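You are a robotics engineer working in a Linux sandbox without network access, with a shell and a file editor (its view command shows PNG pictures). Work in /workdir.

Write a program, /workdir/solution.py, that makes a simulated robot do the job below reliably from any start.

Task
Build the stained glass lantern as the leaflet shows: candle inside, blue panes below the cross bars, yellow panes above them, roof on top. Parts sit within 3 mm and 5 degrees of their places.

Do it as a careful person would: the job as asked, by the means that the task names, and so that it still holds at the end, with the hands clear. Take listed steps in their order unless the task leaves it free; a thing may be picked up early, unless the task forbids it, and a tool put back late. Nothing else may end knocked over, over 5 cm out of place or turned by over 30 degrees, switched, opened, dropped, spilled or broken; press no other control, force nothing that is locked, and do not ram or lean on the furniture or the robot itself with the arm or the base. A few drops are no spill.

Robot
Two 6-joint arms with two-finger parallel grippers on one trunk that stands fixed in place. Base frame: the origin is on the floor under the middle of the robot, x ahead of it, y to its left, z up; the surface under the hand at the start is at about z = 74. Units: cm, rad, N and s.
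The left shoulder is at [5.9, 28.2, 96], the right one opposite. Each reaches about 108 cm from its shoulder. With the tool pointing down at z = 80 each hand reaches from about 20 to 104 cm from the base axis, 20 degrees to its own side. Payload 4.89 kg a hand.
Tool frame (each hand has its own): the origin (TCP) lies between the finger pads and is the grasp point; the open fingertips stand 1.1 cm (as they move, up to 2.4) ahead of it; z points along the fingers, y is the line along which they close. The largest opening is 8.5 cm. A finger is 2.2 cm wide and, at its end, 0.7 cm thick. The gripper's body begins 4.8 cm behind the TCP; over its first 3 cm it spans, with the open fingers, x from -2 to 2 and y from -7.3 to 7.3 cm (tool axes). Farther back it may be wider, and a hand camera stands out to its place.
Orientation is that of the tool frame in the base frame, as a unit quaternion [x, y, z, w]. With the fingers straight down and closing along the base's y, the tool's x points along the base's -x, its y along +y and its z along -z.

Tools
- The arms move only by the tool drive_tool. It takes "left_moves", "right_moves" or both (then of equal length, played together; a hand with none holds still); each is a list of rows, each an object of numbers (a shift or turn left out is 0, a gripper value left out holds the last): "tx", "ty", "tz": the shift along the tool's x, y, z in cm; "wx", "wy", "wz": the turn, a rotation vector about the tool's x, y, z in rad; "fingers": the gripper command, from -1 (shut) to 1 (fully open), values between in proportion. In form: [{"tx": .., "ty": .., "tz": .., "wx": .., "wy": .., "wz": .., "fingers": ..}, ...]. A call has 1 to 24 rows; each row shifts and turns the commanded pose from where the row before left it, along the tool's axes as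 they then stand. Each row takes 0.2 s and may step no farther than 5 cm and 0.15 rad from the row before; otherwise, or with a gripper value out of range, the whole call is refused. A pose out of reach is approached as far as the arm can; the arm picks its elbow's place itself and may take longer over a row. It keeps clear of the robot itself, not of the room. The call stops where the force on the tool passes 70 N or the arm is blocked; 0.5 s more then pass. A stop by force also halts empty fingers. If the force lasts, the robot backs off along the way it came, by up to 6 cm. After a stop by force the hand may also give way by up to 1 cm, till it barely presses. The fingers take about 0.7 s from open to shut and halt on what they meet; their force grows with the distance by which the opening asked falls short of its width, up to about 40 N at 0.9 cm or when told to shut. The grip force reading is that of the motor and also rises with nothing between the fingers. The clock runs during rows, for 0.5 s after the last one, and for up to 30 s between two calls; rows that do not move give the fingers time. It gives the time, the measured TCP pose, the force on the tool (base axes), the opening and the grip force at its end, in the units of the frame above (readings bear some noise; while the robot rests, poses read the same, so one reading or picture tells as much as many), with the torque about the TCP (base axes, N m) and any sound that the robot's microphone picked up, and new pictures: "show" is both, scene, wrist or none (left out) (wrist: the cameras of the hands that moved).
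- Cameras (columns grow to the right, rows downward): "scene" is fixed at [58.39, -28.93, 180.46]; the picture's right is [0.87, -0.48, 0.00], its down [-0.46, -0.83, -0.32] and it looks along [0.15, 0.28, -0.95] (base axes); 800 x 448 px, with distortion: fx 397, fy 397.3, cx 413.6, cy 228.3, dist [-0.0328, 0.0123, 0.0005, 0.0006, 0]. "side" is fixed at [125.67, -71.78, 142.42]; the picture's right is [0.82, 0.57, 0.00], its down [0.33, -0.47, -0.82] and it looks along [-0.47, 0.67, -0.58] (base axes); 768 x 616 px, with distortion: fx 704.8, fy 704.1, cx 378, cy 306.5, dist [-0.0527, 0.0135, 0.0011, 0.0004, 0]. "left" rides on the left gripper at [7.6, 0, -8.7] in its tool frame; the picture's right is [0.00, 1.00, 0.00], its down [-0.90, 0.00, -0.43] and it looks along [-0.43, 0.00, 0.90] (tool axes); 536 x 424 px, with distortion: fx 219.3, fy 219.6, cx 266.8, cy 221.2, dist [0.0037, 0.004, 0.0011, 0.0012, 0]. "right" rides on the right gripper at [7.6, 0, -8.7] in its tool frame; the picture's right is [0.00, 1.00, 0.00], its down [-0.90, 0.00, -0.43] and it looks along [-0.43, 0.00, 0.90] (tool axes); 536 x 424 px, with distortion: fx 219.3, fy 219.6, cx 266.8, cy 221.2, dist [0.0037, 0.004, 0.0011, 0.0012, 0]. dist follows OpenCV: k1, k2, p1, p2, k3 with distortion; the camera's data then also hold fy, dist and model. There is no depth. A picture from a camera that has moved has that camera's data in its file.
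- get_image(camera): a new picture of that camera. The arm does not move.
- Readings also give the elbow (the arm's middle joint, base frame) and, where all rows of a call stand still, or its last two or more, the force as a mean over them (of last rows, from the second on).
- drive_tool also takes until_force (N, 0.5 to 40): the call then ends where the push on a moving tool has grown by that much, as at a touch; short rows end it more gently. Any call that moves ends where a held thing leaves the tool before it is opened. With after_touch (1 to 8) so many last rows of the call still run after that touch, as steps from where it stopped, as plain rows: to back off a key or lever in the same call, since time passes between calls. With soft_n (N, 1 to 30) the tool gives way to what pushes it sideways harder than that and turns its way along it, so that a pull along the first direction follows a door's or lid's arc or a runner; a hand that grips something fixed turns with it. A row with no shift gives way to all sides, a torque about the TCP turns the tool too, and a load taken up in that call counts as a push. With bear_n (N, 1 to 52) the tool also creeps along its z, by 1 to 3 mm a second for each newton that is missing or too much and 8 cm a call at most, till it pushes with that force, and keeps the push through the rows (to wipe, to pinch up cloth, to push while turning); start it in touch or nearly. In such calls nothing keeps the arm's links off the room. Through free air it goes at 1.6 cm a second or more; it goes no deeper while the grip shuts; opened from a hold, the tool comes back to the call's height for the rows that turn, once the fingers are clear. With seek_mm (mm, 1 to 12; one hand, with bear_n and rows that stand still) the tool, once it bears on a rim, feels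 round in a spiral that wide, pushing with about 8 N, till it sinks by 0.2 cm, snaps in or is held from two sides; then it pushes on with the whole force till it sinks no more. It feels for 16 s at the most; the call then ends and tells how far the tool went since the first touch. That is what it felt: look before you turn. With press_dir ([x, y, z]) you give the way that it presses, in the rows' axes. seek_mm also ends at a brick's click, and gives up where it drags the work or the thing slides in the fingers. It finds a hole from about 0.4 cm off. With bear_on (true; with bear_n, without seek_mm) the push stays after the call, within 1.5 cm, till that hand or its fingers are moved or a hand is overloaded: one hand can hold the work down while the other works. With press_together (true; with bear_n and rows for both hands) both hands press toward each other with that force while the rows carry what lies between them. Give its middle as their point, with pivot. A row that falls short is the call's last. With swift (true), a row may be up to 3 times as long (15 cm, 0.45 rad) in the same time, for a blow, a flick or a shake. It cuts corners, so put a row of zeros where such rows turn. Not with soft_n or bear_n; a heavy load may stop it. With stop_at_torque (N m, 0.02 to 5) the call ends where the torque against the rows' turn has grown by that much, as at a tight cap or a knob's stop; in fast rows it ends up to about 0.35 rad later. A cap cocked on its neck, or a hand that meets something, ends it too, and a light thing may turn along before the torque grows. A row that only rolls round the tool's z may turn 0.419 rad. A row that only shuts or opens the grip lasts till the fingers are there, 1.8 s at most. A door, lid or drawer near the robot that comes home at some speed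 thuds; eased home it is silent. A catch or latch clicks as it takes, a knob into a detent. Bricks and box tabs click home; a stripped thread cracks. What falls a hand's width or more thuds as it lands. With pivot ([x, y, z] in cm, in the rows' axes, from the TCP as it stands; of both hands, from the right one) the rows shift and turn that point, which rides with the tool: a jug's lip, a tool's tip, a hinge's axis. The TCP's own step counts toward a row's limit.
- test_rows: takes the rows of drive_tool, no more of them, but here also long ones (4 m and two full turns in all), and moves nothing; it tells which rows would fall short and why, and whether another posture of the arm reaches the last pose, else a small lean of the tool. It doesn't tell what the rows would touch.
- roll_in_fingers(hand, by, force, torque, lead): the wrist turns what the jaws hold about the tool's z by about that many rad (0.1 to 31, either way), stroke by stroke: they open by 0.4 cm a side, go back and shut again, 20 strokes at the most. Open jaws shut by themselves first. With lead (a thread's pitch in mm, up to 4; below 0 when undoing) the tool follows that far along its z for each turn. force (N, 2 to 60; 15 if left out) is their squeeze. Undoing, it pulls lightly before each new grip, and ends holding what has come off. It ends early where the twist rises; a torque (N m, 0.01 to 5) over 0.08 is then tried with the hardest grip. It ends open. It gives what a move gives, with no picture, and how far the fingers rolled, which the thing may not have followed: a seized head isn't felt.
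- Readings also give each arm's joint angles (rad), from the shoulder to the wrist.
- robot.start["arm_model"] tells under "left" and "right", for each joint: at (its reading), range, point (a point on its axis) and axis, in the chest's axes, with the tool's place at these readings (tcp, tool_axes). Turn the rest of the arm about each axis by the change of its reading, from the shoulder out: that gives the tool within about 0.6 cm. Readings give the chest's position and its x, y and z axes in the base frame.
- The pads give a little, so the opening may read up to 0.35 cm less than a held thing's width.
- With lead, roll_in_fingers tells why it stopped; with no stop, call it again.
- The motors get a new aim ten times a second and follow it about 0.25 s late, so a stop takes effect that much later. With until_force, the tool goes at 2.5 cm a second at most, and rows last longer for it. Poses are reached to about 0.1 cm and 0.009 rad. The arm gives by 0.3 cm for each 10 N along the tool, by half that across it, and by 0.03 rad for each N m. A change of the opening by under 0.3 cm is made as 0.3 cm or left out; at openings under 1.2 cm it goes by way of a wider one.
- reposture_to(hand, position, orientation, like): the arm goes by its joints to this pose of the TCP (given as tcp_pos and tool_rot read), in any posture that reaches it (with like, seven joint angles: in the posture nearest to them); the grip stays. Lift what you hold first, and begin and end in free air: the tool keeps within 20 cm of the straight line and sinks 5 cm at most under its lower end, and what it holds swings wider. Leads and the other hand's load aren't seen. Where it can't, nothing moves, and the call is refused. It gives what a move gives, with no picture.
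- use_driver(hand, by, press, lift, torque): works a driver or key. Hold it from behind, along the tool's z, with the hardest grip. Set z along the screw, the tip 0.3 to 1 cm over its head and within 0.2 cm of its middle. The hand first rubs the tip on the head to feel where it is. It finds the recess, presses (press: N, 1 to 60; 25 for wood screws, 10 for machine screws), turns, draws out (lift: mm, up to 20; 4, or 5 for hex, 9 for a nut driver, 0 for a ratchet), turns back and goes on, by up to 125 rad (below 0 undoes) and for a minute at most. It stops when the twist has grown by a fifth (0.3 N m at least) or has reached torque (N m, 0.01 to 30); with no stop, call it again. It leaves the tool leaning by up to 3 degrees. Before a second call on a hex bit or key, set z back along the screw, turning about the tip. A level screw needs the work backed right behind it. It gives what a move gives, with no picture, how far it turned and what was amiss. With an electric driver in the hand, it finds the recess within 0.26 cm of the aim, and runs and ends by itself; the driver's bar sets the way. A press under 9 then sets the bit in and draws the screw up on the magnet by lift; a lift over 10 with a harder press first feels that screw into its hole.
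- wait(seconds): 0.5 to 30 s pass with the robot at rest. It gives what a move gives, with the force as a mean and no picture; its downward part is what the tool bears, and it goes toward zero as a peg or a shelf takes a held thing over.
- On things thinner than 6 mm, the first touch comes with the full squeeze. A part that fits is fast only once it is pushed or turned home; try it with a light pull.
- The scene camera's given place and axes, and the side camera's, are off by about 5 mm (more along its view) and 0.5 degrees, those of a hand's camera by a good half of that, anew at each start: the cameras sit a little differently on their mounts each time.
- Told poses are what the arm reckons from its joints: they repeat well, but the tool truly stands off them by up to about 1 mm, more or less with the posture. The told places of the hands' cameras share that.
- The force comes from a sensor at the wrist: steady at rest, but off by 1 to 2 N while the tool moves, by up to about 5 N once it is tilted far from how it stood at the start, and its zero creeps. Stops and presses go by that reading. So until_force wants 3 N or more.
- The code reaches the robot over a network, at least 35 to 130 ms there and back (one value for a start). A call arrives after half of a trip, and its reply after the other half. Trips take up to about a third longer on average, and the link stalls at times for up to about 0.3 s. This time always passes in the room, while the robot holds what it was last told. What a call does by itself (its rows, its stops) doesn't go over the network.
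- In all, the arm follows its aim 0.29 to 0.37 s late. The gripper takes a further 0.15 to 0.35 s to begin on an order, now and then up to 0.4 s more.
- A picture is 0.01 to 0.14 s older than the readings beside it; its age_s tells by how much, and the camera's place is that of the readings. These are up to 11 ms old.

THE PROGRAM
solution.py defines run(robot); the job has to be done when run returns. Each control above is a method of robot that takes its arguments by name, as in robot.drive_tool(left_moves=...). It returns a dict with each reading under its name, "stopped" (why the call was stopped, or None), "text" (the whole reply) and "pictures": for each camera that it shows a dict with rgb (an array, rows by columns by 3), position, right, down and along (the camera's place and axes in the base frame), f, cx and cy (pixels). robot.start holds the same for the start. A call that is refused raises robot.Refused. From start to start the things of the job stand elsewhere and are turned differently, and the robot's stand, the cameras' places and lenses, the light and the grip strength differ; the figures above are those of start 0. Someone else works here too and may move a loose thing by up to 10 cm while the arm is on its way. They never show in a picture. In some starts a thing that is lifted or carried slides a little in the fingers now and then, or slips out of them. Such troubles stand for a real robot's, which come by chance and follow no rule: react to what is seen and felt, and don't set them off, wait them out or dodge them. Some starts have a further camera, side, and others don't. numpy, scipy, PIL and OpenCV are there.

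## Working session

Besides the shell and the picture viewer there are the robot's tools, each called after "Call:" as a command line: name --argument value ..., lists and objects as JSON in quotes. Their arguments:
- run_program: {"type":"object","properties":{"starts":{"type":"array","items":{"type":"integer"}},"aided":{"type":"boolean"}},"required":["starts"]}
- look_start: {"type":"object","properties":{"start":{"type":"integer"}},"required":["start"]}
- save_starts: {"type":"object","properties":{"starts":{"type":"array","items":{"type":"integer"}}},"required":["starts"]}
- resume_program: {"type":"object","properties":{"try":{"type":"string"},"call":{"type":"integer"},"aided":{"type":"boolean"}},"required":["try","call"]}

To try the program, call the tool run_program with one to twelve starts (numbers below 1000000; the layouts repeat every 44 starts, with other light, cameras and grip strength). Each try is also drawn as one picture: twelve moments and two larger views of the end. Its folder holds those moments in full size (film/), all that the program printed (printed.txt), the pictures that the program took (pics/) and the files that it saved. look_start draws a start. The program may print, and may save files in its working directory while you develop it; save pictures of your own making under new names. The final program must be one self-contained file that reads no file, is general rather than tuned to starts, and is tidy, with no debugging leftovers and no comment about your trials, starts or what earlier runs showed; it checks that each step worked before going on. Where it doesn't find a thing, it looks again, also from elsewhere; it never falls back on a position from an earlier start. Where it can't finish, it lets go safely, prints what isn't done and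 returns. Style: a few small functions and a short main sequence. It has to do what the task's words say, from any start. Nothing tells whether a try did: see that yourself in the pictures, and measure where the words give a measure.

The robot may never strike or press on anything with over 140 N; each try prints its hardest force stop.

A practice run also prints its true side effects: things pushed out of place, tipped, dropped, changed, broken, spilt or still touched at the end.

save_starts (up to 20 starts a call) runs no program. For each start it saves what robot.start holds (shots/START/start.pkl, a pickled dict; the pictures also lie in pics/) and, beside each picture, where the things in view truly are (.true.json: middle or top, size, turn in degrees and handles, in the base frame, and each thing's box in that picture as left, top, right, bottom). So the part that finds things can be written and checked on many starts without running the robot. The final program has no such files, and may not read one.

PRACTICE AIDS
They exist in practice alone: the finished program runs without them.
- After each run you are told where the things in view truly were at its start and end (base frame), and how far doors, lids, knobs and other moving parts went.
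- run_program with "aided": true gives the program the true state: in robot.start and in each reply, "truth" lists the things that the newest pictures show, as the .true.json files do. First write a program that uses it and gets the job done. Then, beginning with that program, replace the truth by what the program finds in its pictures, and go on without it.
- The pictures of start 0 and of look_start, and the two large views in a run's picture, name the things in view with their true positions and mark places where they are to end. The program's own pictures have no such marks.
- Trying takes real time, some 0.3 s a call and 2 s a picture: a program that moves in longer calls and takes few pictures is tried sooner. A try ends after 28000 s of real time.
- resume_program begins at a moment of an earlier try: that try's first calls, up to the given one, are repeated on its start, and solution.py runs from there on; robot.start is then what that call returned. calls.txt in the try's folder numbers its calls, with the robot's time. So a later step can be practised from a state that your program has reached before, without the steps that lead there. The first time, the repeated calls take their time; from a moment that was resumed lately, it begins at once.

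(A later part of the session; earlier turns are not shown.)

```bash
cd /workdir/dev; cat p2_vision.py
```

```text
# ---------------------------------------------------------------- seeing

def ramp(value, none, full):
    return np.clip((value - none) / (full - none), 0, 1)


def slopes_of(image):
    return [cv2.Sobel(image, cv2.CV_32F, *order) / 8 for order in ((1, 0), (0, 1))]


class View:
    """One picture of a hand camera, freed of distortion, with the camera's pose."""

    def __init__(self, picture, arm, hands):
        self.arm, self.hands = arm, hands
        axes = Rotation.from_matrix(np.transpose([picture[k] for k in ("right", "down", "along")]))
        self.told = pose(picture["position"], axes.as_rotvec())
        self.T = self.told @ arm.mount
        self.focal = np.array([picture["f"], picture.get("fy", picture["f"])])
        self.centre = np.array([picture["cx"], picture["cy"]]) - 0.5
        K = np.diag([*self.focal, 1.0])
        K[:2, 2] = self.centre
        self.size = np.array(picture["rgb"].shape[1::-1])
        maps = cv2.initUndistortRectifyMap(K, np.array(picture.get("dist", [0.0] * 5)), None, K, tuple(self.size), cv2.CV_32FC1)
        self.rgb = cv2.remap(picture["rgb"].astype(np.float32), *maps, cv2.INTER_CUBIC, borderMode=cv2.BORDER_REPLICATE).clip(0, 255)

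    def pixels(self, points):
        local = (points - self.T[:3, 3]) @ self.T[:3, :3]
        return local[..., :2] / np.maximum(local[..., 2:], 0.5) * self.focal + self.centre

    def within(self, pixels, border=4):
        return ((pixels > border) & (pixels < self.size - 1 - border)).all(-1)

    @cached_property
    def smooth(self):
        return cv2.GaussianBlur(np.sqrt(self.rgb + 10), (0, 0), 0.6)

    @cached_property
    def lines(self):
        """At each pixel: how surely an edge passes (a vector at twice its angle), and where it gets bluer."""
        gx, gy = slopes_of(self.smooth)
        xx, yy, xy = (cv2.GaussianBlur((a * b).sum(2), (0, 0), 0.7) for a, b in ((gx, gx), (gy, gy), (gx, gy)))
        bluer = np.dstack(slopes_of(cv2.GaussianBlur(self.tints[..., 1], (0, 0), 0.8)))
        crest = (xx + yy) / (cv2.dilate(xx + yy, np.ones((3, 3))) + 1e-6)
        return np.dstack([np.dstack([xx - yy, 2 * xy]) * (crest ** 2 / (xx + yy + 0.06))[..., None],
                          bluer / np.sqrt((bluer ** 2).sum(2, keepdims=True) + 0.0002)])

    @cached_property
    def tints(self):
        """Redness, blueness and brightness at each pixel."""
        red, green, blue = cv2.split(np.log(cv2.GaussianBlur(self.rgb, (0, 0), 1) + 8))
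        return np.dstack([red - green, blue - green, green])

    def table_tint(self):
        points = np.array(list(product(np.arange(68, 104.0), np.arange(-56, 28.0), [TABLE])))
        u, v = self.pixels(points).T.astype(int).clip(0, self.size[:, None] - 1)
        return np.median(self.tints[v, u][self.uncovered([])[v, u] > 0], axis=0)

    @cached_property
    def colours(self):
        """How well each pixel suits each colour class, judged against the table's wood."""
        red, blue, light = cv2.split(self.tints - np.float32([*self.arm.wood, 0]))
        off_wood = np.hypot(red, blue)[:self.size[1] * 2 // 3]
        light = light - np.median(light[:len(off_wood)][off_wood < max(0.06, np.percentile(off_wood, 5))])
        rust = red + blue / 2
        return np.dstack([ramp(blue - 0.3 * light.clip(0, 0.3), -0.05, 0.15) * ramp(blue, 0.45, 0.35),
                          ramp(light, 0, -0.5) * ramp(blue, -0.15, 0.1) * ramp(blue, 0.45, 0.35),
                          ramp(light, -0.3, 0.45) * ramp(blue, 0.03, 0.2),
                          ramp(blue, -0.2, -0.45) * ramp(light, 0.2, -0.2) * ramp(rust, 0.12, 0),
                          ramp(rust, 0.06, 0.18) * ramp(blue, 0.2, 0.05),
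                          ramp(blue, 0.3, 0.5),
                          ramp(blue, -0.15, -0.35) * ramp(light, -0.7, -0.3) * ramp(rust, 0.05, -0.05),
                          ramp(blue, 0.03, 0.1) * ramp(light, -0.3, 0.1) * ramp(blue, 0.45, 0.35),
                          ramp(blue, -0.25, 0.2) * ramp(blue, 0.45, 0.35)])

    def uncovered(self, things):
        """1 where neither a hand nor one of the things fills the picture."""
        mask = np.zeros(self.size[::-1], np.float32)
        mask[3:-3, 3:-3] = 1
        for thing in [*things, *self.hands]:
            for corners in thing.shape.corners[thing.name in ("tray", "surroundings"):]:
                points = carry(thing.T, corners)
                if ((points - self.T[:3, 3]) @ self.T[:3, 2]).min() > 1:
                    outline = cv2.convexHull(self.pixels(points).round().astype(np.int32))
                    cv2.polylines(cv2.fillConvexPoly(mask, outline, 0), [outline], True, 0, 3)
        return mask

    def edges_of(self, thing, things):
        """The thing's edge points in plain sight and their directions, in the base frame."""
        eye, shape = self.T[:3, 3], thing.shape
        edges = shape.edges[shape.facing(shape.edges, carry(inv(thing.T), eye))[0]]
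        points = carry(thing.T, edges[:, :3])
        seen = self.within(self.pixels(points), 7)
        for other in {thing, *things, *self.hands}:
            if seen.any() and other.name != "surroundings":
                swell = 0.15 if other in self.hands else -0.03
                back = inv(other.T)
                seen[seen] = ~other.shape.hides(carry(back, eye), carry(back, points[seen]), swell)
        return points[seen], edges[seen, 3:6] @ thing.T[:3, :3].T

    def match(self, points, directions, radius):
        """Looks across each edge point for the picture's edge: offsets, weights and slopes."""
        at = self.pixels(points)
        along = unit(self.pixels(points + 0.01 * directions) - at)
        across = along[:, ::-1] * (1, -1)
        steps = np.arange(-radius - 0.75, radius + 0.8, 0.25)
        grid = at[:, None, None] + steps[:, None, None] * across[:, None, None] + [[-1], [0], [1]] * along[:, None, None]
        profile = np.stack([map_coordinates(self.smooth[..., c], [grid[..., 1], grid[..., 0]], order=1, mode="nearest")
                            for c in range(3)], -1).mean(2)
        rise = norm(profile[:, 4:] - profile[:, :-4], axis=2)
        before, here, after, steps = rise[:, :-2], rise[:, 1:-1], rise[:, 2:], steps[3:-3]
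        peaks = np.where((here >= before) & (here >= after), here, 0)
        best = np.arange(len(at)), np.argmax(peaks * np.exp(-0.5 * (steps / radius) ** 2), 1)
        bend = np.minimum(before[best] - 2 * here[best] + after[best], -1e-6)
        offsets = steps[best[1]] + 0.125 * np.clip((before[best] - after[best]) / bend, -1, 1)
        slopes = np.stack([((self.pixels(points + 0.01 * axis) - at) * across).sum(1) for axis in np.eye(3)], 1) / 0.01
        return offsets, np.clip(peaks[best] / 0.5 - 0.2, 0, 1), slopes


class Play:
    """Room for things or cameras to move as one, with its spread along and about a frame's axes."""

    def __init__(self, members, spread, frame=None):
        self.members, self.spread, self.frame, self.moved = members, np.array(spread) + 1e-5, frame, np.zeros(6)

    def frame_of(self, member):
        return member.T if self.frame is None else self.frame


def fit(fitted, views, plays, things, radii=(3, 2, 1.5, 1.5)):
    """Moves the plays' members until the fitted things' edges lie on those in the pictures."""
    spread = np.concatenate([play.spread for play in plays])
    for radius in radii:
        rows, offsets, weights = [np.zeros((0, len(spread)))], [[]], [[]]
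        for view, thing in product(views, fitted):
            points, directions = view.edges_of(thing, things)
            offset, weight, slopes = view.match(points, directions, radius)
            row = np.zeros((len(points), len(plays), 6))
            for (k, play), (member, sign) in product(enumerate(plays), ((thing, 1), (view, -1))):
                if member in play.members:
                    F = play.frame_of(member)
                    row[:, k] += sign * np.hstack([slopes @ F[:3, :3], np.cross(points - F[:3, 3], slopes) @ F[:3, :3]])
            rows.append(row.reshape(len(points), len(spread)))
            offsets.append(offset)
            weights.append(weight)
        J, offsets, weights = np.vstack(rows), np.concatenate(offsets), np.concatenate(weights)
        moved, step = np.concatenate([play.moved for play in plays]), np.zeros(len(spread))
        for scale in (radius, radius / 2, radius / 3, radius / 3):
            JW = J.T * (weights / (1 + ((offsets - J @ step) / scale) ** 2))
            step = np.linalg.solve(JW @ J + np.diag(spread ** -2), JW @ offsets - moved / spread ** 2)
        for play, change in zip(plays, step.reshape(-1, 6)):
            play.moved = play.moved + change
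            for member in play.members:
                F = play.frame_of(member)
                member.T = F @ pose(change[:3], change[3:]) @ inv(F) @ member.T


def support(shown, views, things):
    """The share of the things' visible edges that the pictures bear out."""
    offsets, weights = np.hstack([view.match(*view.edges_of(thing, things), 1.5)[:2] for view, thing in product(views, shown)])
    return (weights * np.exp(-2 * offsets ** 2)).sum() / (len(weights) + 5)


def best_fit(member, starts, spread, frame, shown, views, things):
    """Fits a thing or a camera from several poses and keeps the best, with a liking for the first; gives its support."""
    results = []
    for member.T in starts:
        fit(shown, views, [Play([member], spread, frame)], things, (2, 1.5, 1.5))
        results.append((support(shown, views, things) - 0.04 * bool(results), member.T))
    DBG.note("    best_fit", np.array([r[0] for r in results]))  #D
    score, member.T = max(results, key=lambda result: result[0])
    return score


class Search:
    """Rates poses of a shape by the edges and colours that the known things leave unexplained."""

    def __init__(self, views, things):
        self.views, self.maps = views, {}
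        self.masks = [view.uncovered(things) for view in views]

    def line_maps(self, blur):
        if blur not in self.maps:
            self.maps[blur] = [cv2.GaussianBlur(view.lines * mask[..., None], (0, 0), blur)
                               for view, mask in zip(self.views, self.masks)]
        return self.maps[blur]

    def rate(self, shape, poses, blur=0.5, edges=120):
        edges, spots = shape.edges[::1 + len(shape.edges) // edges], shape.spots[::1 + len(shape.spots) // 150]
        classes, sums = spots[:, 6].astype(int), np.zeros((6, len(poses)))
        for view, mask, lines in zip(self.views, self.masks, self.line_maps(blur)):
            chosen = np.flatnonzero(view.within(view.pixels(poses[:, :3] @ np.r_[shape.middle, 1]), 0))
            for part in np.array_split(chosen, 1 + len(chosen) // 1500):
                M = np.float32(inv(view.T) @ poses[part])[:, :3]
                eyes = -np.einsum("kji,kj->ki", M[..., :3], M[..., 3])
                (x, y, z), at = self.project(view, M, edges)
                dx, dy, dz = np.moveaxis(M[..., :3] @ np.float32(edges[:, 3:6].T), 1, 0)
                nx, ny = y * dz - z * dy, z * dx - x * dz
                length = np.sqrt(nx * nx + ny * ny) + 1e-6
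                nx, ny, line = nx / length, ny / length, lines[at]
                seen, side = shape.facing(edges, eyes)
                weight, side, counted = seen * length / (z * z + 100), side * edges[:, 14], 0.85 * mask[at] + 0.15
                _, at = self.project(view, M, spots)
                shown = mask[at] * (unit(eyes - shape.middle) @ spots[:, 3:6].T).clip(0)
                sums[:, part] += [term.sum(1) for term in (
                    weight * (line[..., 0] * (nx * nx - ny * ny) + line[..., 1] * 2 * nx * ny), weight * counted,
                    weight * -side * (line[..., 2] * nx + line[..., 3] * ny), weight * abs(side) * counted,
                    shown * view.colours[(*at, classes)], shown)]
        edge, outline, colour = sums[0::2] / (sums[1::2] + [[0.05], [0.05], [0.5]])
        return np.sqrt(edge.clip(0) * (outline if edges[:, 14].any() else edge).clip(0)) * (0.3 + 0.7 * colour)

    @staticmethod
    def project(view, M, rows):
        x, y, z = np.moveaxis(M[..., :3] @ np.float32(rows[:, :3].T) + M[..., 3:], 1, 0)
        z = z.clip(1)
        return (x, y, z), tuple((c / z * float(view.focal[k]) + float(view.centre[k] + 0.5)).astype(np.int32).clip(0, view.size[k] - 1)
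                                for k, c in ((1, y), (0, x)))

    def best(self, shape, poses, step, tries=3):
        """The best separate matches near the given poses, which lie a step apart: [(rating, pose)]."""
        rating, middles, found = self.rate(shape, poses, 2.5 * step, 60), poses[:, :3] @ np.r_[shape.middle, 1], []
        while len(found) < tries and rating.max(initial=0) > 0:
            T = poses[rating.argmax()]
            rating[rating.argmax()] = 0
            for fine, blur in ((step, 2.5 * step), (step / 2, 1.2), (step / 4, 0.8)):
                shifts = fine * np.arange(-2, 3)
                near = around(T, carry(T, shape.middle), shifts, shifts / norm(shape.half) / 1.5)
                scores = self.rate(shape, near, blur)
                T = near[scores.argmax()]
            rating[(abs(carry(inv(T), middles) - shape.middle) < 1.4 * shape.half + step).all(1)] = 0
            found.append((scores.max(), T))
        return sorted(found, key=lambda match: -match[0])

    def tinted(self, colour, points):
        """How well the pictures suit a colour class at the points."""
        total, count = np.zeros(len(points)), 0.3
        for view, mask in zip(self.views, self.masks):
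            u, v = view.pixels(points).T.astype(int).clip(0, view.size[:, None] - 1)
            total, count = total + mask[v, u] * cv2.blur(view.colours[..., colour], (3, 3))[v, u], count + mask[v, u]
        return total / count
```

```bash
cd /workdir/dev; cat p3_arm.py
```

```text
# ---------------------------------------------------------------- moving

DOWN = np.diag([-1.0, 1, -1, 1])
CAMERA = np.array([7.6, 0, -8.7])
OPEN = 8.5
MARGIN = 1.3


def pointing(x=0, y=0, z=0, yaw=0, lean=0):
    """A tool pose that points down and leans about its closing line."""
    return flat(x, y, z, yaw) @ DOWN @ pose(turn=(0, lean, 0))


def raised(T, height):
    return flat(z=height) @ T


def split(T):
    """A tool pose as place, swing away from straight down, and twist about the upright."""
    swing = unit(np.cross((0, 0, -1), T[:3, 2])) * np.arccos(np.clip(-T[2, 2], -1, 1))
    upright = pose(turn=-swing) @ T @ DOWN
    return np.r_[T[:3, 3], swing[:2], np.arctan2(upright[1, 0], upright[0, 0])]


def joined(rows):
    """The tool poses that split into these rows."""
    poses = flat(*rows[:, :3].T, rows[:, 5]) @ DOWN
    poses[:, :3, :3] = Rotation.from_rotvec(rows[:, [3, 4, 4]] * (1, 1, 0)).as_matrix() @ poses[:, :3, :3]
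    return list(poses)


def between(start, end, step, turn=0.13):
    """Evenly spaced tool poses after start, up to end."""
    a, b = split(start), split(end)
    count = int(max(norm((b - a)[:3]) / step, norm((b - a)[3:]) / turn)) + 1
    return joined(a + (b - a) * np.arange(1, count + 1)[:, None] / count)


class Arm:
    def __init__(self, robot, side, things):
        self.robot, self.side, self.things = robot, side, things
        model = robot.start["arm_model"][side]
        self.base = np.add(robot.start["chest position"], model["point"][0])
        self.offset = 13.3 if side == "right" else -13.3
        self.other = self.held = self.hold = None
        self.mount, self.wood = np.eye(4), None
        self.read(robot.start)
        self.aim = self.T

    def read(self, reply):
        self.T = pose(reply[self.side + "_tcp_pos"], Rotation.from_quat(reply[self.side + "_tool_rot"]).as_rotvec())
        self.opening, self.force = reply[self.side + "_width"], np.array(reply[self.side + "_wrist_force"])
        if self.held:
            self.held.T = self.T @ self.hold

    def hand(self, T=None, opening=None):
        opening = self.opening if opening is None else opening
        return Thing("hand", gripper(round(min(max(opening, 0), OPEN), 1)), self.T if T is None else T)

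    def look(self):
        picture = self.robot.get_image(camera=self.side)["pictures"][self.side]
        view = View(picture, self, [self.hand(), self.other.hand()])
        DBG.view(view, picture)  #D
        return view

    def joints(self, T):
        """The reach left over at this tool pose (below 0: none), and the places of the wrist's joints."""
        wrist = T[:3, 3] - 24.2 * T[:3, 2]
        x, y, _ = wrist - self.base
        heading = np.arctan2(y, x) - np.arcsin(self.offset / max(np.hypot(x, y), 14))
        across = np.array([-np.sin(heading), np.cos(heading), 0])
        link = np.cross(T[:3, 2], across)
        elbow_side = wrist - 10 * unit(link)
        forearm = elbow_side - self.offset * across
        awkward = norm(link) < 0.4 or T[:3, 0] @ unit(link) > 0.95 or abs(split(T)[5]) > 2.6
        return -1 if awkward else 81.3 - norm(forearm - self.base), np.array([wrist, elbow_side, forearm])

    def room(self, T, opening=None, without=(), loaded=False):
        """The clearance of the arm at this tool pose, counted up to 2 cm; below 0 if out of reach."""
        spare, joints = self.joints(T)
        if spare < 0:
            return -9
        hand, other = self.hand(T, opening), self.other.hand()
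        movers = [hand] + [Thing("load", self.held.shape, T @ self.hold) for _ in range(bool(loaded and self.held))]
        least = min(joints[:, 2].min() - TABLE - 8, hand.gap(other, 4.5) - 2.5,
                    norm(joints[:, None] - self.other.joints(self.other.T)[1], axis=2).min() - 14,
                    *[carry(m.T, m.shape.points)[:, 2].min() - TABLE for m in movers])
        for thing in self.things:
            if thing is not self.held and thing not in without and least > -0.5:
                least = min(least, *[m.gap(thing) for m in movers])
                if thing.shape.half[2] > 4:
                    least = min(least, thing.shape.distance(carry(inv(thing.T), joints)).min() - 6.5)
        return least

    def fits(self, T, opening, rise, without=(), least=0.08):
        """Whether the hand can come straight down to this pose from `rise` above it."""
        heights = np.r_[0, np.linspace(rise, 0, int(rise / 2.5) + 1, endpoint=False)]
        return (self.joints(raised(T, rise))[0] > 10 * least
                and all(self.room(raised(T, h), opening, without) > least + 0.02 * h for h in heights))

    def drive(self, poses, **options):
        """Leads the tool through the poses; tells whether it got to the last one without a stop."""
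        for first in range(0, len(poses), 24):
            line = [self.aim, *poses[first:first + 24]]
            steps = [inv(a) @ b for a, b in zip(line, line[1:])]
            rows = [dict(zip(("tx", "ty", "tz", "wx", "wy", "wz"), map(float, (*s[:3, 3], *turn_of(s))))) for s in steps]
            reply = self.robot.drive_tool(**{self.side + "_moves": rows}, **options)
            self.read(reply)
            self.aim = line[-1]
            DBG.drive(self, reply, options)  #D
            if reply["stopped"] or "out of reach" in reply["text"]:
                self.aim = self.T
                return False
        return True

    def move(self, goal, step=4.8):
        self.follow(between(self.aim, goal, step))

    def follow(self, poses):
        self.drive(poses)
        self.check_hold()
        if norm(self.T[:3, 3] - poses[-1][:3, 3]) > 1:
            raise Setback(f"the {self.side} hand was stopped on its way")

    def check_hold(self):
        if self.held and self.opening < self.width - min(0.5, 0.6 * self.width):
            part, self.held = self.held, None
            self.things.remove(part)
            raise Setback(f"the {part.name} slipped out of the {self.side} hand")

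    def lower(self, legs, force=4):
        """Goes down along (pose, step) legs until something is touched; gives the height left to go."""
        poses = [self.aim]
        for goal, step in legs:
            poses += between(poses[-1], goal, step)
        aimed = poses[-1]
        if not self.drive(poses[1:], until_force=force):
            self.aim = raised(aimed, self.T[2, 3] - aimed[2, 3])
        self.check_hold()
        return self.T[2, 3] - aimed[2, 3]

    def settle(self, goal, point, within):
        """Comes down on the pose so that a point of the tool frame stands as exactly as the arm allows."""
        for _ in range(4):
            self.aim = self.T
            self.follow(between(self.aim, raised(goal, 0.4), 1.5) + between(raised(goal, 0.4), goal, 0.25))
            miss = carry(self.T, point) - carry(goal, point)
            if norm(miss[:2]) < within:
                break
        DBG.note("   settle miss", miss, _)  #D

    def grip(self, opening):
        self.read(self.robot.drive_tool(**{self.side + "_moves": [{"fingers": 2 * opening / OPEN - 1}]}))
        DBG.note("   grip", self.side, opening, "->", self.opening, "F", self.force)  #D

    def travel(self, goal, opening=None):
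        """Goes to the pose by the lowest free way, and then has the opening asked for."""
        if opening is not None and opening < self.opening - 0.3:
            self.grip(opening)
        for T in self.route(goal):
            self.move(T, 3.5 if self.held else 4.8)
        if opening is not None and opening > self.opening + 0.3:
            self.grip(opening)

    def route(self, goal):
        """The corners of a short free way, picked from poses straight above both ends and scattered between them."""
        ends = [(T, min(MARGIN, self.room(T, loaded=True)) - 0.2) for T in (self.aim, goal)]

        def free(T):
            wanted = min(MARGIN, *[least + 0.12 * norm((T - end)[:3, 3]) for end, least in ends])
            return self.room(T, loaded=True) > max(wanted, -0.4)

        def passable(a, b):
            poses = between(a, b, 1.3, 0.12)
            return all(map(free, poses[3::4] + poses[1::4] + poses[::2]))

        if passable(self.aim, goal):
            return [goal]
        first, last = ([end, *takewhile(lambda T: self.room(T, loaded=True) > least, between(end, raised(end, 24), 2))] for end, least in ends)
        a, b, random = split(self.aim), split(goal), np.random.default_rng(0)
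        scattered = a + (b - a) * random.uniform(-0.3, 1.3, (240, 1)).clip(0, 1) + random.normal((-3, 0, 5, 0, 0, 0), (8, 8, 6, 0.1, 0.1, 0.3), (240, 6))
        nodes = first + last + list(filter(free, joined(scattered)))
        places = np.array([split(T) for T in nodes]) * (1, 1, 1.3, 12, 12, 6)
        cost, sure = norm(places[:, None] - places, axis=2) + 5, np.zeros((len(nodes),) * 2, bool)
        end = len(first)
        sure[:end, :end] = sure[end:end + len(last), end:end + len(last)] = True
        for _ in range(2500):
            following, way = dijkstra(cost, indices=end, return_predecessors=True)[1], [0]
            while following[way[-1]] >= 0:
                way.append(following[way[-1]])
            for i, j in zip(way, way[1:]):
                if not sure[i, j] and not passable(nodes[i], nodes[j]):
                    cost[i, j] = cost[j, i] = 0
                    break
                sure[i, j] = sure[j, i] = True
            else:
                if way[-1] == end:
                    return [nodes[i] for i in way[1:]]
                break
        raise Setback(f"the {self.side} hand finds no free way")
```

```bash
cd /workdir/dev; cat p4_task.py
```

```text
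# ---------------------------------------------------------------- what each part needs

Grip = namedtuple("Grip", "T width opening give cost")
Kind = namedtuple("Kind", "shape colour turn grips lying")
Seat = namedtuple("Seat", "name T entry")


def grips(width, slack, height, yaws, leans, shift=0, give=0.5, cost=0):
    """Grips with the pads' middle at a height on the part; `give` is how far they may stay off the floor."""
    return [Grip(flat(yaw=yaw) @ pointing(shift, 0, height, 0, lean) @ pose((0, 0, 0.9 - tips(width))), width,
                 min(OPEN, width + 2 * slack), give, cost + 2 * abs(lean))
            for yaw, lean in product(yaws, np.radians(leans))]


def lying(shape, turn):
    """The pose in which the shape rests on z = 0 after this turn, with its middle over the origin."""
    points = carry(pose(turn=turn), shape.points)
    return pose((*-points.mean(0)[:2], -points[:, 2].min()), turn)


ALL_ROUND, FOUR_WAYS = np.arange(24) * np.pi / 12, np.arange(4) * QUARTER
ACROSS, ENDWISE = FOUR_WAYS[::2], FOUR_WAYS[1::2]
LEANS, ON_SIDE = (0, -12, 12, -24, 24), (-45, 45)
PANE_GRIPS = (grips(0.3, 0.75, 4.3, ACROSS, LEANS[:3]) + grips(0.3, 0.75, 4.9, ACROSS, LEANS, cost=0.1)
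              + grips(0.3, 0.75, 5.0, ACROSS, (-7, 7), cost=0.1) + grips(6.9, 0.5, 3.2, ENDWISE, ON_SIDE, give=2))
BAR_GRIPS = [grip for slack, shift in product((0.6, 0.3), (0, -0.7, 0.7, -1.8, 1.8))
             for grip in grips(0.9, slack, 1.0, ACROSS, LEANS[:3], shift, cost=abs(shift) + 1.2 - 2 * slack)]
BAR_GRIPS += [grip for slack, shift in product((0.6, 0.3), (0, -0.5, 0.5, -0.9, 0.9))
              for grip in grips(6.9, slack, 1.0, ENDWISE, LEANS[:3], shift, cost=4 + abs(shift) - 2 * slack)]
KINDS = {
    "foot": Kind(FOOT, DARK, QUARTER, [
        grip._replace(T=flat(yaw=side) @ flat(y=3.17) @ grip.T) for side in FOUR_WAYS for yaw in ACROSS for lean in (0, -18, 18, -32, 32)
        for grip in grips(2.85, 0.68, 3.62 + abs(lean) / 70, [yaw], [lean], shift=-0.5 * np.sign(lean))], []),
    "sleeve": Kind(SLEEVE, BRASS, 0, grips(4.0, 0.9, 2.15, ALL_ROUND, LEANS + ON_SIDE), [lying(SLEEVE, (QUARTER, 0, 0))]),
    "candle": Kind(CANDLE, WHITE, 0, grips(3.4, 0.7, 4.05, ALL_ROUND, LEANS + ON_SIDE), [lying(CANDLE, (QUARTER, 0, 0))]),
    "post": Kind(POST, STEEL, QUARTER, grips(1.4, 0.9, 11.8, FOUR_WAYS, (0,)) + grips(1.4, 0.7, 10.5, FOUR_WAYS, ON_SIDE, give=1.5),
                 [lying(POST, (QUARTER, 0, 0))]),
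    "blue pane": Kind(PANES[BLUE], BLUE, np.pi, PANE_GRIPS, [lying(PANES[BLUE], (QUARTER, 0, 0))]),
    "yellow pane": Kind(PANES[YELLOW], YELLOW, np.pi, PANE_GRIPS, [lying(PANES[YELLOW], (QUARTER, 0, 0))]),
    "cross bar": Kind(BAR, GREY, np.pi, BAR_GRIPS, []),
    "roof": Kind(ROOF, COPPER, QUARTER, grips(2.1, 1.0, 5.3, ALL_ROUND, LEANS[:3]), []),
}
LEAFLET = ([Seat("sleeve", flat(z=2.6), 3.2)], [Seat("candle", flat(z=3.0), 5.4)],
           [Seat("post", flat(x, y, 0.8), 3.2) for x, y in CORNERS],
           *[[Seat(name, flat(x, y, z, yaw), 15.8) for x, y, yaw in SIDES]
             for name, z in (("blue pane", 3.2), ("cross bar", 8.6), ("yellow pane", 9.6))],
           [Seat("roof", flat(z=14.65), 15.8)])
LEVEL = np.array([1, 1, 0, 0, 0, 0.1])
MOUNT = np.array([0.25, 0.25, 0.35, 0.005, 0.005, 0.005])
SEEN, BORNE_OUT = 0.15, 0.3
REACH = 82.5
NUDGES = [(0, 0), (0, 0), (0.2, 0), (0, 0), (-0.2, 0), (0, 0.2), (0, 0), (0, -0.2), (0.2, 0.2), (-0.2, -0.2), (0.2, -0.2), (-0.2, 0.2)]


class Bench:
    """The table as the cameras have shown it, and the two arms that work on it."""

    def __init__(self, robot):
        self.things, self.trays, self.lantern, self.missed = [], [], [], []
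        self.left, self.right = Arm(robot, "left", self.things), Arm(robot, "right", self.things)
        self.left.other, self.right.other = self.right, self.left

    @property
    def foot(self):
        return self.lantern[0]

    @property
    def frame(self):
        return [thing for thing in self.lantern if thing.name in ("foot", "post")]

    def miss(self, thing):
        """Notes that the thing is not where it was."""
        self.missed.append(thing)
        if thing not in self.lantern:
            self.things.remove(thing)
        raise Setback(f"the {thing.name} is not where it was")

    def add(self, name, T, shape=None):
        self.things.append(Thing(name, shape or KINDS[name].shape, T))
        return self.things[-1]

    def loose(self, name):
        return [thing for thing in self.things if thing.name == name and thing not in self.lantern]

    def floor(self, x, y):
        points = np.stack(np.broadcast_arrays(x, y, TABLE), -1)
        return TABLE + FLOOR * np.any([(abs(carry(inv(t.T), points)[..., :2]) < (10.3, 14)).all(-1) for t in self.trays], axis=0)

    def area(self, step, front=14, back=20, sides=23):
        """A grid of points on the table and the trays, out to these distances from the trays' middles."""
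        right, left = (tray.T[:2, 3] for tray in self.trays)
        x, y = (a.ravel() for a in np.meshgrid(np.arange(min(left[0], right[0]) - front, left[0] + back, step),
                                               np.arange(right[1] - sides, left[1] + sides, step)))
        return np.c_[x, y, self.floor(x, y)]

    def park(self, arm):
        side = 1 if arm is self.left else -1
        tray = self.trays[side > 0].T[:3, 3]
        goal = pointing(tray[0] - 22, tray[1] + (18 if side > 0 else -4), TABLE + 26)
        if norm(arm.T[:3, 3] - goal[:3, 3]) > 1:
            arm.travel(goal)

    @contextmanager
    def imagining(self, things):
        self.things += things
        yield
        del self.things[len(self.things) - len(things):]


# ---------------------------------------------------------------- finding the parts

def overview(bench):
    """Pictures of the whole table, from above everything on it."""
    left, right, views = bench.left, bench.right, []
    for arm, x, y, yaw, lean, wanted in (
            (right, 75, -42, 0, 0, 1), (right, 86, -44, 0.5, -0.26, 1),
            (left, 75, 16, 0, 0, 1), (left, 86, 14, 0, -0.26, 1), (left, 80, 0, 0, -0.26, 1), (left, 62, 26, 0, 0, 0),
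            (right, 88, -26, 0, -0.26, 1), (right, 75, -26, 0, 0, 1), (right, 75, -8, 0, 0, 1), (right, 86, -8, 0, -0.26, 1),
            (right, 66, -36, 0, 0, 0)):
        arm.travel(pointing(x, y, TABLE + 28.5, yaw, lean), OPEN)
        views += [arm.look() for _ in range(wanted)]
    for arm in (left, right):
        arm.wood = np.median([view.table_tint()[:2] for view in views if view.arm is arm], axis=0)
    return views


def close_look(arm, point, distance, yaw):
    """A picture of a point from about this distance, with the hand turned so and leaning as its reach needs."""
    outward = unit((point - arm.base) * (1, 1, 0))
    for farther, lean, turn in sorted(product((0, 4, 8, 12), (0, 0.2, 0.4, 0.6), (1, 0.6, 0.2)), key=lambda c: c[0] / 15 + c[1] - c[2]):
        T = pose(turn=lean * np.cross(outward, (0, 0, 1))) @ pointing(yaw=yaw * turn)
        T[:3, 3] = point - T[:3, :3] @ (CAMERA + (distance + farther) * unit(np.array([-0.2, 0, 1])))
        if arm.room(T, OPEN) > 1.5:
            arm.travel(T, OPEN)
            return arm.look()
    raise Setback(f"the {arm.side} camera cannot get a close view")


def sweep(bench, name, views, count=1, rests=(np.eye(4),)):
    """Looks all over the table for parts of a kind that are not known yet, and adds them."""
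    kind, search, points, found = KINDS[name], Search(views, bench.things), bench.area(0.6), []
    for rest in rests:
        upright, middle = rest[2, 2] > 0.9, carry(rest, kind.shape.middle)
        tint = np.mean([search.tinted(kind.colour, points + (0, 0, h * middle[2])) for h in (0.6, 1.1, 1.6)], axis=0)
        places = points[np.argsort(-tint)[:min(2500, (tint > 0.1).sum())]]
        yaws = np.arange(0, (kind.turn or 0.01) if upright else 2 * np.pi, 0.72 / norm(kind.shape.half[:2] if upright else kind.shape.half))
        found += search.best(kind.shape, (flat(*places.T[..., None], yaws) @ rest).reshape(-1, 4, 4), 0.6, 2 * count + 2)
    added, missed = [], [thing.middle for thing in bench.missed if thing.name == name]
    for rating, T in sorted(found, key=lambda match: any(norm(carry(match[1], kind.shape.middle) - m) < 1.5 for m in missed) - match[0]):
        core = carry(T, (kind.shape.points + kind.shape.middle) / 2)
        if len(added) < count and rating > SEEN and all(t.shape.distance(carry(inv(t.T), core)).min() > -0.1 for t in bench.things):
            added.append(bench.add(name, T))
            fit(added[-1:], views, [Play(added[-1:], 0.5 * LEVEL, flat(*added[-1].middle))], bench.things, (2, 1.5))
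    DBG.note("sweep", name, np.array([r for r, _ in sorted(found, key=lambda m: -m[0])][:count + 2]), [t.middle for t in added])  #D
    return added


def find_trays(bench, views):
    """The trays are pale oblongs on the darker table; the roof may cover a corner of one."""
    search, found = Search(views, []), []
    ground = np.array(list(product(np.arange(50, 115.0), np.arange(-85, 55.0), [TABLE + FLOOR])))
    plan = np.maximum(search.tinted(PLY, ground), search.tinted(COPPER, ground)).reshape(65, 140)
    x, y, yaw = (a.ravel() for a in np.meshgrid(np.arange(66, 96, 1.2), np.arange(-62, 30, 1.2), np.arange(-0.42, 0.43, 0.07)))
    poses = flat(x, y, TABLE, yaw)
    inside, outside = (map_coordinates(plan, (poses[:, :2, :2] @ TRAY.edges[::4, :2].T * size + poses[:, :2, 3:] - ground[0, :2, None])
                                       .swapaxes(0, 1), order=1).mean(1) for size in (0.88, 1.14))
    contrast = inside - outside
    for _ in range(2):
        T = poses[contrast.argmax()]
        near = around(T, T[:, 3], np.arange(-1.6, 1.7, 0.4), np.arange(-0.08, 0.09, 0.02))
        rating = search.rate(TRAY, near, 1.5)
        DBG.note("tray", round(rating.max(), 2), round(contrast.max(), 2), near[rating.argmax()][:2, 3])  #D
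        if rating.max() < SEEN / 2:
            raise Setback("the two trays are not to be seen")
        found.append(near[rating.argmax()])
        contrast[norm(poses[:, :2, 3] - T[:2, 3], axis=1) < 24] = -1
    bench.trays = [bench.add("tray", T, TRAY) for T in sorted(found, key=lambda T: T[1, 3])]
    right, left = (tray.T[:2, 3] for tray in bench.trays)
    for x, y, height in ((left[0] + 35, left[1] + 55, 19), (right[0] + 14, right[1] - 56, 16), (left[0] + 58, left[1] - 10, 35)):
        bench.add("surroundings", flat(x, y, TABLE), Shape(box(30, 30, 0, height, edges=""), step=3))


def find_racked(bench, views):
    """Each tray with its holders and the posts or panes in them."""
    search, posts, panes = Search(views, bench.things), bench.trays[:1], bench.trays[1:]
    for x, y in POST_SLOTS:
        slot = posts[0].T @ flat(x, y, FLOOR)
        posts += [bench.add("holder", slot, POST_HOLDER), bench.add("post", slot)]
    for x, y in PANE_SLOTS:
        slot = panes[0].T @ flat(x, y, FLOOR, QUARTER)
        poses = around(slot, slot[:, 3], np.arange(-0.9, 1, 0.15), [0])
        rating, name = max((search.rate(KINDS[name].shape, poses, 1).max(), name) for name in ("blue pane", "yellow pane"))
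        DBG.note("slot", name, round(rating, 2))  #D
        panes += [bench.add("holder", slot, PANE_HOLDER)] + [bench.add(name, slot) for _ in range(int(rating > SEEN))]
    return posts, panes


def calibrate(bench, arm, views, group):
    """Finds how the camera really sits on its hand, from views of a group of things at different turns."""
    views = [view for view in views if view.arm is arm]
    fit([thing for thing in group if thing.name != "holder"], views,
        [Play(views, MOUNT), Play(group, 0.5 * LEVEL, group[0].T)], bench.things, (6, 5, 4, 3, 2, 1.5, 1.5))
    arm.mount = inv(views[0].told) @ views[0].T
    DBG.note("mount", arm.side, arm.mount[:3, 3], turn_of(arm.mount))  #D


def shift(things, change):
    for thing in things:
        thing.T = change @ thing.T


def locate(bench, group, views, reach=1.5):
    """Measures a group of things anew by its first one; tells whether that is still about where it was."""
    thing, eye = group[0], views[0].T[:3, 3]
    search = Search(views, [t for t in bench.things if t not in group and t.name != "surroundings"
                            and norm(t.middle - eye) < norm(thing.middle - eye) + 0.5])
    turns = np.arange(-3, 3.1) * 0.25 / norm(thing.shape.half[:2]) if KINDS[thing.name].turn else [0]
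    poses = around(thing.T, thing.middle, np.arange(-reach, reach + 0.01, 0.15), turns)
    rating = search.rate(thing.shape, poses, 1.2)
    best = np.argmax(rating * (1 - 0.1 * norm((poses - thing.T).reshape(-1, 16), axis=1)))
    before = thing.T  #D
    if rating[best] > SEEN / 2:
        shift(group, poses[best] @ inv(thing.T))
        fit([thing], views, [Play(group, 0.2 * LEVEL, flat(*thing.middle))], bench.things, (2, 1.5, 1.5))
    sure = search.rate(thing.shape, thing.T[None])[0]
    DBG.note("  locate", thing.name, "r %.2f %.2f" % (rating[best], sure), "at", thing.middle, "moved", (inv(before) @ thing.T)[:3, 3], "%.3f" % turn_of(thing.T @ inv(before))[2], DBG.error(thing))  #D
    DBG.shot("locate " + thing.name, views, [thing], bench)  #D
    return sure > 0.8 * SEEN


def find_foot(bench, views=()):
    """Close views of the foot from three sides; where they do not show it, it is searched for."""
    for attempt in range(5):
        if views:
            built = bench.lantern
            bench.things[:] = [thing for thing in bench.things if thing not in built]
            for found in sweep(bench, "foot", views):
                built += [found][len(built):]
                change = max((found.T @ flat(yaw=yaw) @ inv(bench.foot.T) for yaw in FOUR_WAYS), key=lambda T: T[0, 0])
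                bench.things.remove(found)
                shift(built, change)
            bench.things += built
        views, places = [], []
        for yaw in (-1.2, 0, 1.2) if bench.lantern else ():
            views.append(close_look(bench.right, bench.foot.middle, 18, yaw))
            if not locate(bench, bench.lantern, views[-1:]):
                break
            places.append(bench.foot.middle)
        if len(places) == 3 and np.ptp(places, axis=0).max() < 1.5:
            return views
        views = views[-1:] if views and attempt % 2 == 0 else overview(bench)
    raise Setback("the foot is not to be found")


def survey(bench):
    views = overview(bench)
    find_trays(bench, views)
    sweep(bench, "roof", views)
    posts, panes = find_racked(bench, views)
    views += [close_look(bench.left, carry(bench.trays[1].T, np.array([x, -4, 1])), 24, yaw) for x, yaw in ((2, -1.2), (-4, 0), (0, 1.0))]
    bench.park(bench.left)
    calibrate(bench, bench.left, views, panes)
    close = find_foot(bench, views)
    calibrate(bench, bench.right, close, bench.lantern)
    for view in views:
        view.T = view.told @ view.arm.mount
    views += close
    fit(posts[:1], views, [Play(posts, 0.3 * LEVEL, posts[0].T)], bench.things)
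    for name, count in (("sleeve", 1), ("candle", 1), ("cross bar", 4)):
        sweep(bench, name, views, count)
    DBG.shot("survey", views, [t for t in bench.things if t.name != "surroundings"], bench)  #D
```

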